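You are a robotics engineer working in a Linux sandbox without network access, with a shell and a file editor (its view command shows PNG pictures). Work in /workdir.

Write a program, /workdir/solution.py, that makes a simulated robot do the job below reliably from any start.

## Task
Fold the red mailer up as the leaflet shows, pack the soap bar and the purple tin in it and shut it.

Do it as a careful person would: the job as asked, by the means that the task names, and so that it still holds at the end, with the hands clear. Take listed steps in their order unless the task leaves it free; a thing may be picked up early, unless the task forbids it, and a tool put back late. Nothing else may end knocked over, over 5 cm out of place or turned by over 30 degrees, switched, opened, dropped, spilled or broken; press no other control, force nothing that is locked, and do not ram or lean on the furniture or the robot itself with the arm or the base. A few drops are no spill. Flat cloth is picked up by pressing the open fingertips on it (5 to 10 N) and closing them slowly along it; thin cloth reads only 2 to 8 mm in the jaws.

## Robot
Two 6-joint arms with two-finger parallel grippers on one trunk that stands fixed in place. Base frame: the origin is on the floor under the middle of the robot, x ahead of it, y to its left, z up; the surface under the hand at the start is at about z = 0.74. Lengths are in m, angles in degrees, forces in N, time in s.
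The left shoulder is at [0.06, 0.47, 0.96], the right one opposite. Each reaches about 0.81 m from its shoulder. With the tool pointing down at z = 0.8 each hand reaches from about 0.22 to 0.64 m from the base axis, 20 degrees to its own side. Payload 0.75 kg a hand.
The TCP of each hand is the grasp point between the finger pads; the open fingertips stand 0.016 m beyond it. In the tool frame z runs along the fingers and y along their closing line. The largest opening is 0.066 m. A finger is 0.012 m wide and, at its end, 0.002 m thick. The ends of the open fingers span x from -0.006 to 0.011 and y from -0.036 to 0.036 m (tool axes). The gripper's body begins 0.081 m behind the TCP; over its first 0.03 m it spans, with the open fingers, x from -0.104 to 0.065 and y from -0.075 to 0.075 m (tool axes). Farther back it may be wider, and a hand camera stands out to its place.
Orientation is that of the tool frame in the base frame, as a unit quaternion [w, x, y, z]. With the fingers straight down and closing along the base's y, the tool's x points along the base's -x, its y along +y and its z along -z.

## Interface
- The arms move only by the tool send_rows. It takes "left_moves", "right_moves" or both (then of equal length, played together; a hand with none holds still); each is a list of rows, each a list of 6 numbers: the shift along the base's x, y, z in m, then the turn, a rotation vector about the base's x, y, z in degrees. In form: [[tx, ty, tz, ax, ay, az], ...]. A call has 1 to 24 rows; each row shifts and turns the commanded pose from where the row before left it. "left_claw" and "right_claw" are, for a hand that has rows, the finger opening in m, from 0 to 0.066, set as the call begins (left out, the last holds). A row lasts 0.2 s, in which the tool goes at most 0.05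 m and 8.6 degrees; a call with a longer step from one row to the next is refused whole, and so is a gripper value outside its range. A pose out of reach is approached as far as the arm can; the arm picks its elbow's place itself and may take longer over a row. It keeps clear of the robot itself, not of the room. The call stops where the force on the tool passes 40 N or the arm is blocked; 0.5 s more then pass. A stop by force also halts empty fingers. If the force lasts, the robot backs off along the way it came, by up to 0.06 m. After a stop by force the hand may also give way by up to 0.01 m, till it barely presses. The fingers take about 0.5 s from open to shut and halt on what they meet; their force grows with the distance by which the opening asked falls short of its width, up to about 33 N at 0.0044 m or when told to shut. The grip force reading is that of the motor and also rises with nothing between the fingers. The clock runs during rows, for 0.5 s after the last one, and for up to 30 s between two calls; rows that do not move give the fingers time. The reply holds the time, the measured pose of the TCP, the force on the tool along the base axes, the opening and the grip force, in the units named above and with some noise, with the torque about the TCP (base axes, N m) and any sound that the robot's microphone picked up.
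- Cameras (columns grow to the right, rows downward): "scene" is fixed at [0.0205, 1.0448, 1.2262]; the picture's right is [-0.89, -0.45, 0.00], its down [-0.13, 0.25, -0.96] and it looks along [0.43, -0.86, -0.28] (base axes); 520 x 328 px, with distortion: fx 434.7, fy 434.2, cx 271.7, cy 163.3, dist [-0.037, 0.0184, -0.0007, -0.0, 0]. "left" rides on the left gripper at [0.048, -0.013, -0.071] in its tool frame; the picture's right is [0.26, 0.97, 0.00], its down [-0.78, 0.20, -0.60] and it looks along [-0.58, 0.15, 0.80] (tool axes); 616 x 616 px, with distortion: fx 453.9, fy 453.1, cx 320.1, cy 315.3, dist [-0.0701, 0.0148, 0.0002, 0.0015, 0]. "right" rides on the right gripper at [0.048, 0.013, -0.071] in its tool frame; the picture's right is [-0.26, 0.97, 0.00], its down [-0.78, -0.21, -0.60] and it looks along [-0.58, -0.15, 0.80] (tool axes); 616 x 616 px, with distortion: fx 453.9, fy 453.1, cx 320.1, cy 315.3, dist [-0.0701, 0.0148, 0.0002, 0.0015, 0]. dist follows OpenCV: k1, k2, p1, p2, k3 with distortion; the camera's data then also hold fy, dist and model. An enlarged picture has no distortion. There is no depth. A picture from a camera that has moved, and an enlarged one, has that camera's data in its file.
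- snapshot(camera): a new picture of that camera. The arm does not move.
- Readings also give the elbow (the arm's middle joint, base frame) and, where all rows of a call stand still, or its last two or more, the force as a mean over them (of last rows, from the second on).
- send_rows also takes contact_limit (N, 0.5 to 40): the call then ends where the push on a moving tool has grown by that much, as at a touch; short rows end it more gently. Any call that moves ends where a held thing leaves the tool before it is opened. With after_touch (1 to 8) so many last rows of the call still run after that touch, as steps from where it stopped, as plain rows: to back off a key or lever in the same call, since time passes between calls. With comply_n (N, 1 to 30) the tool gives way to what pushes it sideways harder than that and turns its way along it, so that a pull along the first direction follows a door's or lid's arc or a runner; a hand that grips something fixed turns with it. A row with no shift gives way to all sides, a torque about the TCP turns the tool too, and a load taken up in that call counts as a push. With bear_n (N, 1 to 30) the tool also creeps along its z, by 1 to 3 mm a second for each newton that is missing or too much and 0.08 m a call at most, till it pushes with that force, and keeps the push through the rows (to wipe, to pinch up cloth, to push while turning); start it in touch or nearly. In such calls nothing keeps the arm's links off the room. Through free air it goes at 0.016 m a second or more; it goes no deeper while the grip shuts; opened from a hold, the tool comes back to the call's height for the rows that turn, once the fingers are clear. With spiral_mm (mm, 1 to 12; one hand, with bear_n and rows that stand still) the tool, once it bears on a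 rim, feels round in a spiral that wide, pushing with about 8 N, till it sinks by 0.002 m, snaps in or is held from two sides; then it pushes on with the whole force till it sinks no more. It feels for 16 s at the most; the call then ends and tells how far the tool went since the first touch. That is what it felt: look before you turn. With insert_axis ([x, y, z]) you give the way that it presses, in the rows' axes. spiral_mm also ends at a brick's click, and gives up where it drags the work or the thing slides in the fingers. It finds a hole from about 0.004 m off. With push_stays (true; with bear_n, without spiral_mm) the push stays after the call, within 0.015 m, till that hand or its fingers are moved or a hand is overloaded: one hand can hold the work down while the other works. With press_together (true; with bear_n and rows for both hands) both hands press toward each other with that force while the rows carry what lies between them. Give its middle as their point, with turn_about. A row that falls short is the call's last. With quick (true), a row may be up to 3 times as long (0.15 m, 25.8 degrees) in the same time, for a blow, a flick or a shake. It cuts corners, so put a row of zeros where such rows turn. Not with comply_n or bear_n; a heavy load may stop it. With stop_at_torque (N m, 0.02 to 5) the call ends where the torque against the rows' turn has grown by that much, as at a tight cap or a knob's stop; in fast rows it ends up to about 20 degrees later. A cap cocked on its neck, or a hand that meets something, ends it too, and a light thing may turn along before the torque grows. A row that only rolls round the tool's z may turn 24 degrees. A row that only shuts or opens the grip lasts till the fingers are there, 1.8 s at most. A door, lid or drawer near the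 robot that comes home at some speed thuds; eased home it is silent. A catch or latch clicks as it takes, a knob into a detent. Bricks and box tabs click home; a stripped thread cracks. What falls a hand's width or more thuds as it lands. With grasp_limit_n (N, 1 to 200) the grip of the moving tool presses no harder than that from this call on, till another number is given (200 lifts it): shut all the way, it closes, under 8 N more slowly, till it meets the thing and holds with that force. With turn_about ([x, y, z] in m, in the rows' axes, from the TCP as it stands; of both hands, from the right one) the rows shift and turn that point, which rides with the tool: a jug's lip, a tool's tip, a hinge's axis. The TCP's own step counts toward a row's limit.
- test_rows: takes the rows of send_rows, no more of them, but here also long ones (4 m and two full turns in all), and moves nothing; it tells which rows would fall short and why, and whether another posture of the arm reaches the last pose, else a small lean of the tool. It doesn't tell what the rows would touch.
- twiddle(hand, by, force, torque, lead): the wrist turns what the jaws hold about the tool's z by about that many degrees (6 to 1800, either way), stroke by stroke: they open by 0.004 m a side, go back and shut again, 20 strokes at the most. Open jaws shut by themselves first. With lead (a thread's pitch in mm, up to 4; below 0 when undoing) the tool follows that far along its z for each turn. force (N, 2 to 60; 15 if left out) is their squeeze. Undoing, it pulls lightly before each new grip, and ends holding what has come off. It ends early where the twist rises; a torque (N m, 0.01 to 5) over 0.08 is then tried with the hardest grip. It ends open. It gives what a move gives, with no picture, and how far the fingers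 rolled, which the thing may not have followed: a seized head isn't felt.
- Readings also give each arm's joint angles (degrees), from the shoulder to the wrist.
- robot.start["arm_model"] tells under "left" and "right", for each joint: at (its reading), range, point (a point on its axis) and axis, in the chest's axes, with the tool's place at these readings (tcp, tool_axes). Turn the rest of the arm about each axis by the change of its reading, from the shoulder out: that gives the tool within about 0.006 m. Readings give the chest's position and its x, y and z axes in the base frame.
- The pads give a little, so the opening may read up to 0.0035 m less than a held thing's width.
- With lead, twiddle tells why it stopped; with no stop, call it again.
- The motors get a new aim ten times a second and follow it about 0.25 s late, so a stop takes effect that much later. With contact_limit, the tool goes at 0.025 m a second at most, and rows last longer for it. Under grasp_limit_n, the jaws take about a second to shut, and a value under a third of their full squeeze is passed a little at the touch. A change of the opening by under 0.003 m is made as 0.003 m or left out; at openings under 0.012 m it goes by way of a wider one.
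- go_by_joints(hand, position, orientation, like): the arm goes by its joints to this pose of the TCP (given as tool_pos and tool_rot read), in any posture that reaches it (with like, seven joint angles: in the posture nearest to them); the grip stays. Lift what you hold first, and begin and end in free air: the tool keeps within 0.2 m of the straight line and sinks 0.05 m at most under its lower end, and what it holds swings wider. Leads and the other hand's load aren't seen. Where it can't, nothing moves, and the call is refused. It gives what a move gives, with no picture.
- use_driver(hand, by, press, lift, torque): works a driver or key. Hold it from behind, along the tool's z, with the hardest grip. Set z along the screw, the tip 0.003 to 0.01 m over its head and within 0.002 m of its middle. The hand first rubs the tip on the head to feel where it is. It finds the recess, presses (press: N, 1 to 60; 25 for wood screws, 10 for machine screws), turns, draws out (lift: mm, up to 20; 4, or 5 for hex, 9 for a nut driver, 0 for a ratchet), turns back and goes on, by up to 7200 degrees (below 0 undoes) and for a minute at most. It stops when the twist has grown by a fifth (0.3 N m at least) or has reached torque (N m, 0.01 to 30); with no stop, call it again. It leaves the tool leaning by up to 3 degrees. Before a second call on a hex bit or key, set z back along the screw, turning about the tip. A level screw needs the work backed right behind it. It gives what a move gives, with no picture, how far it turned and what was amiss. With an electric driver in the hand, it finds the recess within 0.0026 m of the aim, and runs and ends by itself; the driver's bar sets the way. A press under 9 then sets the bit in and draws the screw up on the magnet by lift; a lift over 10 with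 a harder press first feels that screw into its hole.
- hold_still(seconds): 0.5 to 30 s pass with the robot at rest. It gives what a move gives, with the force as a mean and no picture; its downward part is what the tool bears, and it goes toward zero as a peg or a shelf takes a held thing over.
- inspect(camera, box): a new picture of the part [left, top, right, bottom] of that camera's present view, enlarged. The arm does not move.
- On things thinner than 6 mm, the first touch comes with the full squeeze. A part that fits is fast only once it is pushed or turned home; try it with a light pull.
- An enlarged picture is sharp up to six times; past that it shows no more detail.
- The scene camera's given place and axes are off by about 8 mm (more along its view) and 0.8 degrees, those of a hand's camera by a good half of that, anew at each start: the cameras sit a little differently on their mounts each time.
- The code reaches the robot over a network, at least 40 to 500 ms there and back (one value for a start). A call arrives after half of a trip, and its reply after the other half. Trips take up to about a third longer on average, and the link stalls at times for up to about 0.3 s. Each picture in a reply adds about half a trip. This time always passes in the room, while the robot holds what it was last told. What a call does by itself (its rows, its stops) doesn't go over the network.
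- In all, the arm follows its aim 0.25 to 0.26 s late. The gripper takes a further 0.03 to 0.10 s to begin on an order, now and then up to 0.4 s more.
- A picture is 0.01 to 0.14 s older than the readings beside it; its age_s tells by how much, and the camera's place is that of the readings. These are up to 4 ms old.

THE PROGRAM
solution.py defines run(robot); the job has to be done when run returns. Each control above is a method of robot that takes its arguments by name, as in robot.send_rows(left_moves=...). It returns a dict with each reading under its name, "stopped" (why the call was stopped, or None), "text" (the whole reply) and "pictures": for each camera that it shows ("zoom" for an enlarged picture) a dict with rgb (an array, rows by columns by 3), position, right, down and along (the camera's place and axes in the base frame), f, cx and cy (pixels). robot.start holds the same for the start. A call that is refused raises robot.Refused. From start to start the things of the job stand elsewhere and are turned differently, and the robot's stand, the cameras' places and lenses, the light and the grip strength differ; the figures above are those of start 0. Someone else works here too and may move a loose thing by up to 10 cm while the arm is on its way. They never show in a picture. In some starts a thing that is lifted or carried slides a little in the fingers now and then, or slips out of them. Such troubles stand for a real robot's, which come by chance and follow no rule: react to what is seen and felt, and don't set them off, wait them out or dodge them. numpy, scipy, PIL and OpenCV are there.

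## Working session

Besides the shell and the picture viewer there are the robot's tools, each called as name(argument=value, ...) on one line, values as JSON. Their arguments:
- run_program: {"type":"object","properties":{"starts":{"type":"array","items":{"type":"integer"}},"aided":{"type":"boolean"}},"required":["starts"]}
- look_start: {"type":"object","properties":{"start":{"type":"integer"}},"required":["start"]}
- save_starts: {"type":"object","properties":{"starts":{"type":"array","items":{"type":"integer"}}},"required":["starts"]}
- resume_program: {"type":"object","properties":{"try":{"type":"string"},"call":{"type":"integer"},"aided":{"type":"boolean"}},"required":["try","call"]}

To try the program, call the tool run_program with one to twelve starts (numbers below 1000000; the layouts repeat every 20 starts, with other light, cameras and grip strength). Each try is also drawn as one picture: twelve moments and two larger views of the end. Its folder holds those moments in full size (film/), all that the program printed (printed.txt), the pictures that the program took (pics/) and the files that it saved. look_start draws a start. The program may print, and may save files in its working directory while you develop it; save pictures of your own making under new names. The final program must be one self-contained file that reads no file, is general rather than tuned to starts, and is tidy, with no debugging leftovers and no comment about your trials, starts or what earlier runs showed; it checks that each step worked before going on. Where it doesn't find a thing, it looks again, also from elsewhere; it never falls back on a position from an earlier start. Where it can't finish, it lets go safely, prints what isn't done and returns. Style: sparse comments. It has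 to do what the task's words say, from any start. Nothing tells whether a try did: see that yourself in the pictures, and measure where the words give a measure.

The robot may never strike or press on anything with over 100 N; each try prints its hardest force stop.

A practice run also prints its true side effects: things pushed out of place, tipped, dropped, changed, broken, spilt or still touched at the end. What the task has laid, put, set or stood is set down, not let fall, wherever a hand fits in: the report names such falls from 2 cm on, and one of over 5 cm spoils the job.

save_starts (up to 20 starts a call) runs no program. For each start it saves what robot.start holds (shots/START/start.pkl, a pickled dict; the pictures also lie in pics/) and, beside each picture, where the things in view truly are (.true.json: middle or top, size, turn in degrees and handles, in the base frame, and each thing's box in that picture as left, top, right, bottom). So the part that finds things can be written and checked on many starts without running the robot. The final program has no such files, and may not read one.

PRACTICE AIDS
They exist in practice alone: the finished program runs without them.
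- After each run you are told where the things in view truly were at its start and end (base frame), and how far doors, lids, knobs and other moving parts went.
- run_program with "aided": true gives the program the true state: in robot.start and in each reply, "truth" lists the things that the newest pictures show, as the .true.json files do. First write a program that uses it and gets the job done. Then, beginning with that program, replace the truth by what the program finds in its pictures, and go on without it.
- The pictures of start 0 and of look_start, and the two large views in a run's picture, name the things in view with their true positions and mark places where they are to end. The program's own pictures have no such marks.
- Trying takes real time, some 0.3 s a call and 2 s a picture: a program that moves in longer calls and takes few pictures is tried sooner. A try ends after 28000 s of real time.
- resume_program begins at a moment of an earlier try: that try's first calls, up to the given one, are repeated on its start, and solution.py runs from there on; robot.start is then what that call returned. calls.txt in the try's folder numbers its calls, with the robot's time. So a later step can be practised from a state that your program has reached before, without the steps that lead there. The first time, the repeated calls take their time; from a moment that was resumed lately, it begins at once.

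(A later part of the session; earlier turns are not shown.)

```bash
cd /workdir; ls dev runs; cat dev/job.py
```

```text
dev:
base.py
box.py
cam.py
dbg.py
dry.py
exp1.py
exp2.py
exp3.py
exp4.py
exp5.py
exp6.py
exp7.py
fast.py
g1.py
geo1.py
geom.py
hand.py
jfit.py
job.py
jrec.py
last.sh
mk.sh
mont.py
o1.py
o2.py
o3.py
o4.py
o5.py
o6.py
o7.py
o8.py
rec.py
res.sh
resume.txt
t1.py
t2.py
t3.py
t4.py
t5.py
t6.py
t7.py
tape.py
true_poses.npy
x1.py
x2.py
xhead.py

runs:
002_start1
003_start1
004_start1
005_start1
005_start6
006_start1
007_start1
008_start1
009_start1
010_start1
011_start1
012_start1
013_start1
014_start1
015_start1
016_start1
017_start1
018_start1
019_start1
020_start1
021_start1
022_start1
023_start1
024_start1
025_start1
026_start1
027_start1
028_start1
029_start1
030_start1
031_start1
032_start1
033_start1
034_start1


OPEN = 0.066
UP = np.array([0.0, 0.0, 1.0])


def finger(R, way, opening=OPEN):
    """Place along the closing line of the finger that lies toward `way`."""
    return np.sign(R[:, 1] @ way) * opening / 2


def heel(R, way=UP):
    """How far a fingertip's corner stands out from its middle, along `way`."""
    return 0.0065 * abs(R[:, 0] @ way) + 0.002 * abs(R[:, 1] @ way)


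def turned(keys, t):
    """Orientation at `t` between the (t, R) pairs of `keys`."""
    s = np.interp(t, [k[0] for k in keys], np.arange(len(keys)))
    i = min(int(s), len(keys) - 2)
    return blend(pose(keys[i][1]), pose(keys[i + 1][1]), s - i)[:3, :3]


class Job:
    def __init__(self, robot):
        self.robot = robot
        self.arms = Arms(robot)
        self.left, self.right = self.arms.hands
        self.box = Mailer(flat_pose(0.37, 0, 0, 0.74))

    def go(self, paths, **how):
        self.arms.move(paths, free=True, **how)
        show(self, 'go', list(paths))
        self.arms.settle(list(paths))

    def travel(self, paths, **how):
        paths = {h: h.route(p if isinstance(p, list) else [p]) for h, p in paths.items()}
        self.arms.move(paths, free=True, **dict(dict(speed=0.22), **how))

    def other(self, hand):
        return self.right if hand is self.left else self.left

    def parked(self, hand):
        return pose(aim(leaning(-hand.sign * 90, 10), heading(-hand.sign * 90)), (0.34, hand.sign * 0.26, 0.93))

    def park(self, *hands, **how):
        self.travel({h: self.parked(h) for h in hands or self.arms.hands}, **how)

    def bear(self, hand, goal, push, y=0.0, rounds=1):
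        """Go to `goal` pushing, then take the place where the fingertip stopped as the goal."""
        self.arms.move({hand: goal}, push={hand: push}, speed=0.04, rest=1)
        for _ in range(rounds):
            way = unit(push)
            self.arms.move({hand: shifted(hand.goal, way * (hand.miss(y) @ way))}, speed=0.04, rest=1)

    def hold(self, hand, u, v, R, force=16):
        spot = at_tip(R, self.box.at(u, v, BOARD) + UP * heel(R))
        self.travel({hand: shifted(spot, UP * 0.012 - R[:, 2] * 0.08)}, grip={hand: 0})
        self.go({hand: shifted(spot, UP * 0.008)})
        self.bear(hand, spot, -UP * force)

    def let_go(self, hand):
        up = shifted(hand.goal, UP * 0.012)
        self.arms.move({hand: up}, push={hand: (0, 0, 0)}, speed=0.05)
        self.travel({hand: shifted(up, -up[:3, 2] * 0.08)})

    def press(self, hand, way, force, within=1.5):
        """Trim the push until the force that the arm reads along `way` is right."""
        for _ in range(5):
            short = force + hand.force @ way
            if abs(short) < within:
                return
            self.arms.move({}, push={hand: hand.push + way * short * 0.5}, rest=2)

    def prise(self, hand, edge, R, stops, force, stay):
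        """Take a flat flap up by friction on its cut edge; edge(a) gives the edge and the way it faces at angle a."""
        arms, holder = self.arms, self.other(hand)
        point, out = edge(0)
        y = finger(R, out)
        start = at_tip(R, point + out * 0.006 - UP * BOARD / 2000, y)
        self.travel({hand: shifted(start, UP * 0.06)}, grip={hand: OPEN})
        self.go({hand: shifted(start, UP * 0.006)})
        note(self, 'over')
        self.bear(hand, start, -UP * 10, y)
        near(self, 'down', hand, y)
        level, held = hand.tip(y)[2], holder.push
        arms.move({hand: shifted(hand.goal, -out * 0.007 - UP * 0.001)}, speed=0.02, rest=1,
                  push={hand: -out * (force + 2) - UP * 8, holder: held + out * (force - 8)})
        near(self, 'in', hand, y)
        for first, last in zip((0,) + stops, stops):
            path = []
            for a in np.linspace(first, last, 4)[1:]:
                p, way = edge(a)
                path.append(at_tip(R, p - way * 0.002 + UP * (level - point[2]), y))
            lift = np.cross(way, np.cross(UP, out))
            arms.move({hand: path}, push={hand: -way * force + lift * 2}, speed=0.03)
            hand.catch_up(y, lift)
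            near(self, 'at %d' % last, hand, y, last == stops[-1], **{k: v * last for k, v in self.expect.items()})
        arms.wait(stay)
        state(self)
        hand.trim = np.zeros(3)
        arms.move({hand: shifted(hand.goal, way * 0.008)}, push={hand: (0, 0, 0), holder: held}, speed=0.05)
        note(self, 'off', **{k: v * last * .4 for k, v in self.expect.items()})

    def swing(self, hand, place, stops, y=0.0, push=None, speed=0.05):
        """Follow place(a) through the angles of `stops`."""
        for first, last in zip(stops, stops[1:]):
            path = [place(a) for a in np.linspace(first, last, int(abs(last - first) / 6) + 2)[1:]]
            self.arms.move({hand: path}, push={hand: push(last)} if push else None, speed=speed)
            hand.catch_up(y, unit(apply(path[-1], TIP + (0, y, 0)) - apply(path[-2], TIP + (0, y, 0))))
            near(self, 'at %d' % last, hand, y, last == stops[-1], **{k: v * last for k, v in self.expect.items()})

    def withdraw(self, hand, way, far=0.05):
        hand.trim = np.zeros(3)
        self.arms.move({hand: shifted(hand.goal, way)}, push={hand: (0, 0, 0)}, speed=0.06)
        self.travel({hand: shifted(hand.goal, -hand.goal[:3, 2] * far)})

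    def edge(self, panel, u, v, out, angles):
        def place(a):
            T = self.box.frame(panel, angles(a))
            return apply(T, np.array([u, v, BOARD / 2]) / 1000), T[:3, :3] @ (out[0], out[1], 0)
        return place

    def look(self):
        state(self, take=True)

    def front(self):
        box, hand = self.box, self.right
        self.hold(self.left, 28, 50, box.tool(-130, 39, 23), 23)
        edge = self.edge('front', -108.5, 26, (-1, 0), lambda a: {'front': a})
        self.expect = {'F': 1}
        self.prise(hand, edge, box.tool(0, 7, 90), (6, 16, 28, 42), 14, 3)
        keys = [(10, box.tool(35, 16, 92)), (70, box.tool(60, 12, 70)), (140, box.tool(70, 22, 65))]
        y = finger(keys[0][1], box.way(-1, 0, 0))

        def place(a):
            R, A = turned(keys, a), {'front': a}
            low = box.at(-108.5, -22, 0, 'front', A)
            low = low + R[:, 2] * min(0.014, low[2] - box.at(0, 0, 4)[2])
            return at_tip(R, low + (box.at(-96, -22, -1, 'front', A) - low) * np.interp(a, (65, 95), (0, 1)), y)

        def push(a):
            axes = box.frame('front', {'front': a})[:3, :3]
            return axes[:, 0] * np.interp(a, (50, 80), (4, 0)) + axes[:, 2] * (1 + a / 45)
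        self.press(self.left, -UP, 24)
        self.go({hand: [shifted(hand.goal, box.way(-0.008, 0, 0)), shifted(place(12), box.way(-0.004, 0, 0))]})
        near(self, 'down', hand, y)
        self.arms.move({hand: place(12)}, push={hand: push(0) * 0.7}, speed=0.03)
        near(self, 'under', hand, y)
        self.swing(hand, place, (12, 30, 50, 70, 95, 120, 135, 142), y, push)
        self.arms.wait(10)
        state(self)
        self.withdraw(hand, UP * 0.03 + box.way(-0.02, 0, 0))
        note(self, 'off', True, F=83)
        self.let_go(self.left)

    def start_wing(self):
        box = self.box
        self.hold(self.left, 160, 40, box.tool(-70, 36, 4))
        edge = self.edge('right wing', 162, -122, (0, -1), lambda a: {'right wing': a})
        self.expect = {'rW': 1}
        self.prise(self.right, edge, box.tool(90, 8, 0), (7, 20, 35, 52), 9, 3)
        self.withdraw(self.right, UP * 0.005)
        self.let_go(self.left)

    def lift_back(self):
        box, hand = self.box, self.right
        self.hold(self.left, -13, 18, box.tool(-51, 20, 177))
        keys = [(5, box.tool(104, 46, 14)), (50, box.tool(112, 69, 60)), (100, box.tool(122, 49, 127))]
        y = finger(keys[0][1], -UP)
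        start = at_tip(keys[0][1], box.at(136, -122, 5), y)
        self.travel({hand: shifted(start, UP * 0.05)}, grip={hand: OPEN})
        self.go({hand: start})
        note(self, 'beside', True)

        def place(a):
            return at_tip(turned(keys, a), box.at(128, -78, -2, 'lid', {'back': a}), y)
        self.arms.move({hand: place(6)}, push={hand: box.way(0, 2, 0)}, speed=0.04)
        near(self, 'under', hand, y, True, B=8, rW=35)
        self.expect = {'B': 1}
        self.swing(hand, place, (6, 25, 50, 75, 100), y, lambda a: box.frame('back', {'back': a})[:3, 2] * a / 30)
        self.arms.wait(6)
        state(self)
        self.withdraw(hand, box.way(0.02, -0.03, 0))
        note(self, 'off', True, B=55, rW=22)
        self.let_go(self.left)

    def fold_back(self):
        box, hand = self.box, self.right
        self.hold(self.left, -17, 127, box.tool(-85, 38, 120))
        keys = [(50, box.tool(111, 67, 98)), (110, box.tool(140, 50, 138))]
        y = 0.0

        def place(a):
            return at_tip(turned(keys, a), box.at(126, np.interp(a, (50, 95), (-68, -62)), -4, 'lid', {'back': a}), y)
        start = place(44)
        self.travel({hand: shifted(start, -start[:3, 2] * 0.08)}, grip={hand: 0})
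        self.go({hand: start})
        note(self, 'beside', True)
        self.expect = {'B': 1}
        self.swing(hand, place, (44, 75, 100, 120, 135, 144), y, lambda a: box.frame('back', {'back': a})[:3, 2] * a / 45)
        self.arms.wait(10)
        state(self)
        hand.trim = np.zeros(3)
        self.arms.move({hand: [place(a) for a in (130, 115, 100, 85, 72)]}, push={hand: (0, 0, 0)})
        note(self, 'back', B=80)
        self.withdraw(hand, box.way(0, -0.01, 0), 0.07)
        note(self, 'off', True)
        self.let_go(self.left)

    def ears(self, hand):
        box, s, holder = self.box, hand.sign, self.other(hand)
        self.hold(holder, 0, -s * 118, box.tool(s * 90, 30, 0))
        for end, first, last in ((1, (-105, 47, -100), (-79, 59, -57)), (-1, (-92, 43, -20), (-99, 51, 20))):
            ear = '%s %s ear' % (hand.side, 'back' if end > 0 else 'front')
            keys = [(a, box.tool(s * toward, tilt, s * look)) for a, (toward, tilt, look) in ((0, first), (148, last))]

            def place(a):
                return at_tip(turned(keys, a), box.at(end * 79, s * 120, -4, ear, {ear: a}))
            start = shifted(place(0), box.way(end * 0.02, 0, 0))
            self.travel({hand: shifted(start, -start[:3, 2] * 0.07)}, grip={hand: 0})
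            self.go({hand: start})
            note(self, 'beside')
            self.expect = {SHORT[ear]: 1}
            self.swing(hand, place, (0, 45, 90, 120, 140, 152), 0, lambda a: box.frame(ear, {ear: a})[:3, 2] * a / 90)
            self.arms.wait(8)
            state(self)
            hand.trim = np.zeros(3)
            self.arms.move({hand: [place(a) for a in (135, 120, 105, 90, 75)]}, push={hand: (0, 0, 0)})
            self.withdraw(hand, box.way(0, s * 0.01, 0), 0.09)
            note(self, 'off', True, **{SHORT[ear]: 88})
        self.let_go(holder)

    def stand_walls(self):
        box, hand = self.box, self.right
        self.hold(self.left, -17, 127, box.tool(-85, 38, 120))
        for wall, panel, spot, R in (('front', 'front', (-101, -30, -3), box.tool(62, 18, 72)), ('back', 'lid', (126, -60, -4), box.tool(125, 60, 118))):
            def place(a):
                return at_tip(R, box.at(*spot, panel, {wall: a}))
            start = place(56)
            self.travel({hand: shifted(start, -start[:3, 2] * 0.08)}, grip={hand: 0})
            self.go({hand: start})
            note(self, 'beside')
            self.expect = {SHORT[wall]: 1}
            self.swing(hand, place, (56, 85, 95), 0, lambda a: box.frame(wall, {wall: a})[:3, 2] * a / 30)
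            self.arms.wait(2)
            hand.trim = np.zeros(3)
            self.arms.move({hand: [place(80), place(66)]}, push={hand: (0, 0, 0)})
            note(self, 'back', **{SHORT[wall]: 80})
            self.withdraw(hand, box.way(0, -0.01, 0), 0.08)
            self.park(hand)
        self.let_go(self.left)

    def on_inner(self, hand, creases, u, far, R):
        """Pose with the shut fingers' tip on the inner wall, `far` from its crease, and the way to push there."""
        side = hand.side + ' '
        angles = dict(zip((side + 'outer', side + 'top', side + 'inner'), creases))
        way = self.box.frame(side + 'inner', angles)[:3, 2]
        return at_tip(R, self.box.at(u, hand.sign * (150 + far), 0, side + 'inner', angles) - way * heel(R, way)), way

    def crease(self, hand, u, R, steps):
        for k, (top, inner, far, force) in enumerate(steps):
            goal, way = self.on_inner(hand, (0, top, inner), u, far, R)
            self.arms.move({hand: goal}, push={hand: way * force}, speed=0.04)
            hand.catch_up(0, gain=0.7)
            near(self, 'crease %d' % top, hand, 0, k == len(steps) - 1, **{hand.side[0] + 'T': top, hand.side[0] + 'I': inner})

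    def start_side(self, hand):
        s, side, box, holder = hand.sign, hand.side + ' ', self.box, self.other(hand)
        self.hold(holder, -8, -s * 24, box.tool(s * 55, 14, -s * 89))
        edge = self.edge(side + 'inner', -10, s * 202.5, (0, s), lambda a: {side + 'inner': a})
        self.expect = {side[0] + 'I': 1}
        self.prise(hand, edge, box.tool(-s * 90, 7, 0), (7, 20, 40, 62), 9, 2)
        self.withdraw(hand, UP * 0.02 + box.way(0, s * 0.015, 0), 0.03)
        self.park(hand)
        self.let_go(holder)

    def break_top(self, hand):
        s, side, box, holder = hand.sign, hand.side + ' ', self.box, self.other(hand)
        self.hold(holder, -38, s * 124, box.tool(s * 24, 31, -s * 78), 14)
        R = box.tool(-s * 90, 47, 0)

        def place(a):
            return at_tip(R, box.at(-36, s * 202.5, 0, side + 'inner', {side + 'inner': a}) + R[:, 2] * np.interp(a, (15, 30), (0.01, 0.02)) + box.way(0, s * 0.006, -0.004))
        start = shifted(place(15), box.way(0, s * 0.008, 0))
        self.travel({hand: shifted(start, box.way(0, s * 0.02, 0.05))}, grip={hand: 0})
        self.go({hand: start})
        note(self, 'beside', True, **{side[0] + 'I': 22})
        self.expect = {side[0] + 'I': 1}
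        self.swing(hand, place, (15, 30, 55), 0, lambda a: box.way(0, -s * 3, 1))
        hand.trim = np.zeros(3)
        self.crease(hand, -36, R, ((10, 55, 8, 2), (16, 50, 8, 8), (35, 45, 8, 10), (60, 38, 8, 10), (60, 38, 8, 10)))
        self.arms.wait(4)
        state(self)
        self.withdraw(hand, box.way(0, s * 0.03, 0.005), 0.02)
        note(self, 'off', True, **{side[0] + 'T': 35, side[0] + 'I': 30})
        self.let_go(holder)

    def lift_side(self, hand):
        s, side, box, holder = hand.sign, hand.side + ' ', self.box, self.other(hand)
        self.hold(holder, -8, -s * 24, box.tool(s * 55, 14, -s * 89))
        R = box.tool(-s * 90, 45, 0)
        self.go({hand: shifted(self.on_inner(hand, (0, 35, 30), -10, 9, R)[0], box.way(0, s * 0.012, 0))})
        note(self, 'beside')
        self.crease(hand, -10, R, ((40, 32, 9, 3), (58, 40, 9, 8), (85, 40, 9, 9), (110, 40, 9, 9), (110, 40, 9, 9)))
        self.arms.wait(6)
        state(self)
        hand.trim = np.zeros(3)
        self.arms.move({hand: shifted(hand.goal, box.way(0, s * 0.025, 0.005))}, push={hand: (0, 0, 0)}, speed=0.05)
        note(self, 'off', True, **{side[0] + 'T': 65, side[0] + 'I': 32})

        def place(a):
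            v, w = (np.interp(a, (0, 15, 50), x) for x in ((146, 146, 137), (2, 0, -3)))
            return at_tip(R, box.at(-10, s * v, w, side + 'outer', {side + 'outer': a}))

        def push(a):
            return box.frame(side + 'outer', {side + 'outer': a})[:3, :3] @ (0, -s * np.interp(a, (15, 40), (8, 0)), 2.5)
        self.go({hand: shifted(place(0), box.way(0, s * 0.008, 0.003))})
        self.bear(hand, shifted(place(0), box.way(0, s * 0.008, 0)), -UP * 5)
        self.arms.move({hand: place(0)}, push={hand: box.way(0, -s * 10, -4)}, speed=0.02, rest=1)
        near(self, 'in', hand, 0, True)
        self.expect = {side[0] + 'O': 1}
        self.swing(hand, place, (0, 7, 18, 35, 60, 84), 0, push, 0.04)
        self.arms.wait(5)
        state(self)
        hand.trim = np.zeros(3)
        self.arms.move({hand: [place(60), place(40)]}, push={hand: (0, 0, 0)})
        note(self, 'back', True, **{side[0] + 'O': 47})
        self.withdraw(hand, box.way(0, s * 0.02, 0), 0.03)

    def jaws(self, s, lower, upper, u=-10):
        """Pose and opening that put the two fingertips at these (v, w) beside the side wall `s`."""
        box = self.box
        a, b = box.at(u, s * lower[0], lower[1]), box.at(u, s * upper[0], upper[1])
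        tilt = np.degrees(np.arctan2(upper[1] - lower[1], lower[0] - upper[0]))
        R = box.tool(-s * 90, tilt, 0)
        pitch = np.interp(tilt, (0, 30), (18, 0)) * np.sign(np.cross(R[:, 1], R[:, 2]) @ box.way(1, 0, 0))
        return at_tip(rot(R[:, 1], pitch) @ R, (a + b) / 2), np.linalg.norm(a - b)

    def roll_side(self, hand):
        s, side, box, arms = hand.sign, hand.side + ' ', self.box, self.arms
        keys = np.array([(136, 33, 100, 78), (110, 42, 75, 78), (93, 42, 58, 68), (92, 38, 56, 48), (91, 30, 60, 35), (91, 24, 70, 25)], float)
        start, opening = self.jaws(s, keys[0, :2], keys[0, 2:])
        self.travel({hand: shifted(start, box.way(0, s * 0.03, 0.03))}, grip={hand: opening})
        self.go({hand: start})
        note(self, 'open', True)
        for t in (1, 2, 2.5, 3, 3.5, 4, 4.5, 5):
            k = [np.interp(t, range(len(keys)), column) for column in keys.T]
            goal, opening = self.jaws(s, k[:2], k[2:])
            arms.move({hand: goal}, grip={hand: opening}, push={hand: box.way(0, -s * np.interp(t, (2, 3.5), (2, 0)), -np.interp(t, (2, 3), (0, 3)))}, speed=0.05)
            hand.catch_up(0, gain=0.5)
            near(self, 'roll %.1f' % t, hand, 0, t in (2, 3, 5), **{side[0] + n: np.interp(t, range(6), a) for n, a in (('O', (47, 70, 88, 90, 90, 90)), ('T', (65, 65, 65, 80, 88, 90)), ('I', (32, 32, 32, 40, 55, 75)))})
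            if t == 2.5:
                self.let_go(self.other(hand))
                self.park(self.other(hand))
                near(self, 'alone', hand)
        for opening in (0.014, 0.009, 0):
            arms.move({}, grip={hand: opening}, rest=4)
            near(self, 'pinch', hand, 0, opening == 0, **{side[0] + 'T': 90, side[0] + 'I': 90})
        hand.trim = np.zeros(3)
        arms.move({}, grip={hand: 0.03}, push={hand: (0, 0, 0)}, rest=3)
        near(self, 'open', hand, 0, True)
        if arms.clicks:
            self.travel({hand: shifted(hand.goal, -hand.goal[:3, 2] * 0.07)})
        note(self, 'off', True)
```

```bash
cd /workdir; cat dev/base.py dev/cam.py dev/hand.py dev/box.py
```

```text
import re

import numpy as np
import cv2
from scipy.spatial.transform import Rotation as Rot

SIDES = ('left', 'right')


def unit(v):
    v = np.asarray(v, float)
    return v / np.linalg.norm(v)


def rot(axis, deg):
    return Rot.from_rotvec(unit(axis) * np.radians(deg)).as_matrix()


def rotvec(R):
    return Rot.from_matrix(R).as_rotvec()


def from_rotvec(v):
    return Rot.from_rotvec(v).as_matrix()


def pose(R=None, p=(0, 0, 0)):
    T = np.eye(4)
    if R is not None:
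        T[:3, :3] = R
    T[:3, 3] = p
    return T


def inv(T):
    return pose(T[:3, :3].T, -T[:3, :3].T @ T[:3, 3])


def apply(T, pts):
    return np.asarray(pts, float) @ T[:3, :3].T + T[:3, 3]


def about(point, axis, deg):
    R = rot(axis, deg)
    return pose(R, np.asarray(point, float) - R @ np.asarray(point, float))


def flat_pose(x, y, yaw, z=0.0):
    return pose(rot((0, 0, 1), yaw), (x, y, z))


def yaw_of(T):
    return np.degrees(np.arctan2(T[1, 0], T[0, 0]))


def wrap(deg):
    return (deg + 180.0) % 360.0 - 180.0


def aim(along, look):
    """Tool axes with z along `along` and the camera looking toward `look`."""
    z = unit(along)
    x = -np.asarray(look, float)
    x = unit(x - z * (x @ z))
    return np.column_stack([x, np.cross(z, x), z])


def heading(deg):
    return np.array([np.cos(np.radians(deg)), np.sin(np.radians(deg)), 0.0])


def leaning(toward, tilt):
    return heading(toward) * np.sin(np.radians(tilt)) - np.array([0, 0, np.cos(np.radians(tilt))])


def read_pose(reply, side):
    w, x, y, z = reply[side + '_tool_rot']
    return pose(Rot.from_quat([x, y, z, w]).as_matrix(), reply[side + '_tool_pos'])


class Chain:
    def __init__(self, start, side):
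        m = start['arm_model'][side]
        keep = [i for i, a in enumerate(m['axis']) if np.linalg.norm(a) > 0.5]
        self.keep = keep
        chest = pose(np.array(start['chest axes']).T, start['chest position'])
        self.at = np.array(m['at'])[keep]
        self.range = np.array(m['range'])[keep]
        self.point = apply(chest, np.array(m['point'])[keep])
        self.axis = np.array([unit(chest[:3, :3] @ m['axis'][i]) for i in keep])
        self.home = chest @ pose(Rot.from_matrix(np.array(m['tool_axes']).T).as_matrix(), m['tcp'])

    def frames(self, q):
        T = np.eye(4)
        pts, axes = [], []
        for p, a, d in zip(self.point, self.axis, np.asarray(q) - self.at):
            pts.append(apply(T, p))
            axes.append(T[:3, :3] @ a)
            T = T @ about(p, a, d)
        return T @ self.home, np.array(pts), np.array(axes)

    def jacobian(self, q):
        T, pts, axes = self.frames(q)
        return T, np.vstack([np.cross(axes, T[:3, 3] - pts).T, axes.T])

    def solve(self, goal, q):
        q = np.array(q, float)
        for _ in range(60):
            T, J = self.jacobian(q)
            e = np.r_[goal[:3, 3] - T[:3, 3], rotvec(goal[:3, :3] @ T[:3, :3].T)]
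            if np.abs(e).max() < 1e-4:
                break
            d = J.T @ np.linalg.solve(J @ J.T + 1e-5 * np.eye(6), e)
            q = np.clip(q + np.degrees(d) * min(1, 0.3 / np.abs(d).max()), *self.range.T)
        return q, np.abs(e).max()


class View:
    def __init__(self, pic):
        self.rgb = pic['rgb']
        self.K = np.array([[pic['f'], 0, pic['cx']], [0, pic.get('fy', pic['f']), pic['cy']], [0, 0, 1.0]])
        self.dist = np.zeros(5) if pic.get('dist') is None else np.array(pic['dist'], float)
        axes = np.column_stack([pic['right'], pic['down'], pic['along']])
        self.read = pose(Rot.from_matrix(axes).as_matrix(), pic['position'])
        self.T = self.read.copy()

    def pixels(self, local):
        z = np.maximum(local[..., 2], 1e-3)
        x, y = np.clip(local[..., 0] / z, -1.3, 1.3), np.clip(local[..., 1] / z, -1.3, 1.3)
        k1, k2, p1, p2, k3 = self.dist
        r2 = x * x + y * y
        g = 1 + r2 * (k1 + r2 * (k2 + r2 * k3))
        u = x * g + 2 * p1 * x * y + p2 * (r2 + 2 * x * x)
        v = y * g + p1 * (r2 + 2 * y * y) + 2 * p2 * x * y
        return np.stack([u * self.K[0, 0] + self.K[0, 2], v * self.K[1, 1] + self.K[1, 2]], -1)

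    def project(self, pts, T=None):
        return self.pixels(apply(inv(self.T if T is None else T), pts))

    def rays(self, px):
        n = cv2.undistortPoints(np.asarray(px, float).reshape(-1, 1, 2), self.K, self.dist).reshape(-1, 2)
        return np.column_stack([n, np.ones(len(n))])

    def on_level(self, px, z):
        d = self.rays(px) @ self.T[:3, :3].T
        return self.T[:3, 3] + d * ((z - self.T[2, 3]) / np.minimum(d[:, 2], -1e-3))[:, None]

    def from_above(self, img, frame, span, step, z):
        gx, gy = np.meshgrid(np.arange(span[0], span[1], step), np.arange(span[2], span[3], step))
        px = self.project(apply(frame, np.stack([gx, gy, np.full_like(gx, z)], -1))).astype(np.float32)
        return cv2.remap(img, px[..., 0], px[..., 1], cv2.INTER_LINEAR)


PLAY = np.radians([0.16, 0.5, 0.45, 0.2, 0.25, 0.18])
STIFFNESS = np.array([170.0, 270.0, 450.0, 70.0, 280.0, 50.0])
TIP = np.array([0.0025, 0.0, 0.016])


def blend(A, B, t):
    return pose(from_rotvec(rotvec(B[:3, :3] @ A[:3, :3].T) * t) @ A[:3, :3], A[:3, 3] + (B[:3, 3] - A[:3, 3]) * t)


def gap(A, B):
    return np.r_[B[:3, 3] - A[:3, 3], rotvec(B[:3, :3] @ A[:3, :3].T)]


def shifted(T, d):
    return pose(T[:3, :3], T[:3, 3] + d)


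def at_tip(R, p, y=0.0):
    """Pose of the TCP that puts the fingertip lying `y` along the closing line at `p`."""
    return pose(R, np.asarray(p, float) - R @ (TIP + (0, y, 0)))


class Hand:
    """One arm: its calibration, and the command that makes its soft joints reach a wanted pose."""

    def __init__(self, start, side):
        self.side = side
        self.sign = 1 if side == 'left' else -1
        self.chain = Chain(start, side)
        self.offset = np.zeros(6)
        # What the joints fall short by: a fixed shift, joint biases, droop under the arm's weight, and play.
        self.sag = np.r_[np.zeros(12), np.radians([0, 2.3, 0.3, 2, 1.5, 0]), np.ones(6)]
        self.sag_cov = np.diag(np.r_[np.zeros(6), np.radians([0.3] * 6 + [0, 0.7, 0.7, 1.5, 1.5, 0]), [0.3] * 6] ** 2)
        self.opening = start[side + '_width']
        self.take(start)
        self.resume()

    def take(self, reply):
        s = self.side
        self.read = read_pose(reply, s)
        self.q = self.chain.solve(self.read, np.array(reply[s + '_joint angles'])[self.chain.keep])[0]
        self.force = np.array(reply.get(s + '_mean force', reply[s + '_contact_force']))
        self.width = reply[s + '_width']

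    def pose(self):
        return self.chain.frames(self.q + self.offset)[0]

    def tip(self, y=0.0):
        return apply(self.pose(), TIP + (0, y, 0))

    def miss(self, y=0.0):
        return self.tip(y) - apply(self.goal, TIP + (0, y, 0))

    def posture(self, T):
        """Joint angles for a pose, with the wrist unflipped and clear of its stops."""
        wrist = T[:3, 3] - 0.205 * T[:3, 2] - self.chain.point[0]
        tries = [self.chain.solve(T, [-np.degrees(np.arctan2(wrist[1], wrist[0])), 30, 70, 0, 70, roll]) for roll in (0, -120, 120)]
        return min(tries, key=lambda t: t[1] * 1000 + abs(t[0][3]) / 90 + abs(t[0][5]) / 400)[0]

    def route(self, poses):
        """Straight lines for the fingertip, with the wrist turning the way that its stops allow."""
        path, A, p = [], self.goal, self.q_goal + self.offset
        for B in poses:
            q = self.posture(B)
            n = int(np.abs(q - p).max() / 15) + 1
            for t in np.arange(1, n) / n:
                path.append(at_tip(self.chain.frames(p + (q - p) * t)[0][:3, :3], apply(A, TIP) * (1 - t) + apply(B, TIP) * t))
            path.append(B)
            A, p = B, q
        return path

    def loaded(self):
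        return np.linalg.norm(self.force) > 10

    def catch_up(self, y=0.0, way=None, gain=0.8):
        """Lead the command by what the fingertip lags, in all directions or along `way`."""
        lag = -self.miss(y)
        self.trim = self.trim + gain * (lag if way is None else way * (lag @ way))
        self.trim /= max(1.0, np.linalg.norm(self.trim) / 0.02)

    def sag_map(self, T, J):
        shift = np.eye(6)
        shift[3:, 3:] = T[:3, :3]
        play = PLAY + np.radians([0, 1.45, 0, 0, 0, 0]) * np.abs(J[2])
        return np.hstack([shift, J, -J * J[2], -J * play * self.sense])

    def learn(self):
        T, J = self.chain.jacobian(self.q)
        M = self.sag_map(T, J)
        self.sag_cov[6:12, 6:12] += np.eye(6) * np.radians(0.07) ** 2
        S = M @ self.sag_cov @ M.T + J @ J.T * np.radians(0.2) ** 2 + np.eye(6) * 1e-8
        G = self.sag_cov @ M.T @ np.linalg.inv(S)
        self.sag += G @ (gap(self.command, T) - M @ self.sag)
        self.sag_cov -= G @ M @ self.sag_cov

    def led(self, T, lead):
        return pose(from_rotvec(lead[3:]) @ T[:3, :3], T[:3, 3] + lead[:3])

    def resume(self):
        """At the start and after a stopped call the command is not known, only where the hand is."""
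        self.goal, self.q_goal, self.q_led = self.pose(), self.q.copy(), self.q.copy()
        self.sense, self.push, self.trim = np.zeros(6), np.zeros(3), np.zeros(3)
        T, J = self.chain.jacobian(self.q)
        self.command = self.led(T, -self.sag_map(T, J) @ self.sag)
        self.sag_cov[:6, :6] += np.diag(np.r_[[0.005] * 3, np.radians([1.5] * 3)] ** 2)

    def row(self, goal, push):
        q, miss = self.chain.solve(goal, self.q_goal + self.offset)
        if miss > 0.003:
            raise Trouble('the %s hand cannot reach %s' % (self.side, np.round(goal[:3, 3], 3)))
        q -= self.offset
        T, J = self.chain.jacobian(q)
        strain = J.T @ np.r_[push, np.cross(T[:3, :3] @ TIP, push)] / STIFFNESS
        q_led = q + np.degrees(strain)
        self.sense = np.clip(self.sense + (q_led - self.q_led) / 0.15, -1, 1)
        self.goal, self.q_goal, self.q_led, self.push = goal, q, q_led, push
        step = gap(self.command, self.led(shifted(T, self.trim), J @ strain - self.sag_map(T, J) @ self.sag))
        step /= max(1.0, np.linalg.norm(step[:3]) / 0.049, np.degrees(np.linalg.norm(step[3:])) / 8.5)
        self.command = self.led(self.command, step)
        return [float(x) for x in np.r_[step[:3], np.degrees(step[3:])]]


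class Trouble(Exception):
    pass


class Stopped(Trouble):
    pass


class Arms:
    def __init__(self, robot):
        self.robot = robot
        self.left, self.right = (Hand(robot.start, s) for s in SIDES)
        self.hands = (self.left, self.right)
        self.clicks = 0

    def move(self, paths, speed=0.15, grip=None, push=None, rest=0, free=False, **extra):
        """Play lists of poses, one list for each hand; the push goes over to `push` on the way."""
        grip, push = grip or {}, push or {}
        for h in paths if free else ():
            h.trim = np.zeros(3)
        paths = {h: [h.goal] + (p if isinstance(p, list) else [p]) for h, p in paths.items()}
        for h in list(grip) + list(push):
            paths.setdefault(h, [h.goal, h.goal])
        marks = {}
        for h, p in paths.items():
            d = [gap(a, b) for a, b in zip(p, p[1:])]
            marks[h] = np.cumsum([0] + [max(np.linalg.norm(x[:3]) / (0.2 * speed), np.degrees(np.linalg.norm(x[3:])) / 6, 1e-6) for x in d])
        n = int(np.ceil(max([m[-1] for m in marks.values()] + [np.linalg.norm(push[h] - h.push) / 3 for h in push] + [1])))
        plan = {}
        for h, p in paths.items():
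            first, last = h.push, np.array(push.get(h, h.push), float)
            plan[h] = []
            for t in list(np.arange(1, n + 1) / n) + [1.0] * rest:
                s = np.interp(t * marks[h][-1], marks[h], np.arange(len(p)))
                i = min(int(s), len(p) - 2)
                plan[h].append((blend(p[i], p[i + 1], s - i), first + (last - first) * t))
        for h, w in grip.items():
            h.opening = w
        self.play(plan, dict({h.side + '_claw': float(w) for h, w in grip.items()}, **extra))
        if free:
            for h in paths:
                if not h.loaded():
                    h.learn()

    def play(self, plan, extra):
        """Send (pose, push) steps. Springy card in the jaws can end a call early; then go on from there."""
        for _ in range(40):
            rows = {h.side + '_moves': [h.row(*step) for step in steps[:24]] for h, steps in plan.items()}
            self.take(self.robot.send_rows(**rows, **extra))
            why = self.reply['stopped'] or next((key for key in self.reply if 'out of reach' in key), None)
            done, extra = 24, {}
            if why:
                kept = {h: (h.goal, h.push, h.trim) for h in self.hands}
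                for h in self.hands:
                    h.resume()
                if 'left the tool' not in why:
                    raise Stopped(why)
                done = int(re.search(r'row (\d+)', why).group(1)) - 1
                length = max(len(steps) for steps in plan.values())
                for h, (goal, push, h.trim) in kept.items():
                    plan.setdefault(h, [(goal, push)] * length)
                    extra[h.side + '_claw'] = float(h.opening)
            plan = {h: steps[done:] for h, steps in plan.items() if steps[done:]}
            if not plan:
                return
        raise Stopped('the move is stopped again and again')

    def wait(self, seconds):
        self.take(self.robot.hold_still(seconds=seconds))

    def take(self, reply):
        self.reply = reply
        self.clicks += 'click' in reply['text']
        for h in self.hands:
            h.take(reply)

    def settle(self, hands, within=0.0012, tries=3):
        for _ in range(tries):
            off = [h for h in hands if np.linalg.norm(h.miss()) > within and not h.loaded()]
            if not off:
                return
            for h in off:
                h.q_led = h.q.copy()
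            self.move({h: h.goal for h in off}, rest=1, free=True)


# Mailer, in mm on the flat blank: u toward the lid, v to the left, origin in the middle of the floor.
BOARD = 3.0
HINGES = {'front': ('floor', (-54, 0), (0, 1, 0)), 'back': ('floor', (54, 0), (0, -1, 0)),
          'lid': ('back', (109, 0), (0, -1, 0)), 'tuck': ('lid', (213.5, 0), (0, -1, 0))}
for _side, _s in (('left ', 1), ('right ', -1)):
    for _name, _parent, _v in (('front ear', 'front', 84.8), ('back ear', 'back', 84.8), ('outer', 'floor', 88.3),
                               ('top', _side + 'outer', 143.4), ('inner', _side + 'top', 150), ('wing', 'lid', 76.9)):
        HINGES[_side + _name] = (_parent, (0, _s * _v), (_s, 0, 0))


def hinge_turn(name, deg):
    _, (u, v), axis = HINGES[name]
    return about(np.array([u, v, BOARD / 2]) / 1000, axis, deg)


class Mailer:
    def __init__(self, place):
        self.place = place
        self.angle = dict.fromkeys(HINGES, 0.0)

    def frame(self, panel='floor', angles=None):
        if panel == 'floor':
            return self.place
        return self.frame(HINGES[panel][0], angles) @ hinge_turn(panel, (angles or {}).get(panel, self.angle[panel]))

    def at(self, u, v, w, panel='floor', angles=None):
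        return apply(self.frame(panel, angles), np.array([u, v, w]) / 1000)

    def way(self, u, v, w):
        return self.place[:3, :3] @ np.array([u, v, w], float)

    def tool(self, toward, tilt, look):
        return self.place[:3, :3] @ aim(leaning(toward, tilt), heading(look))
```

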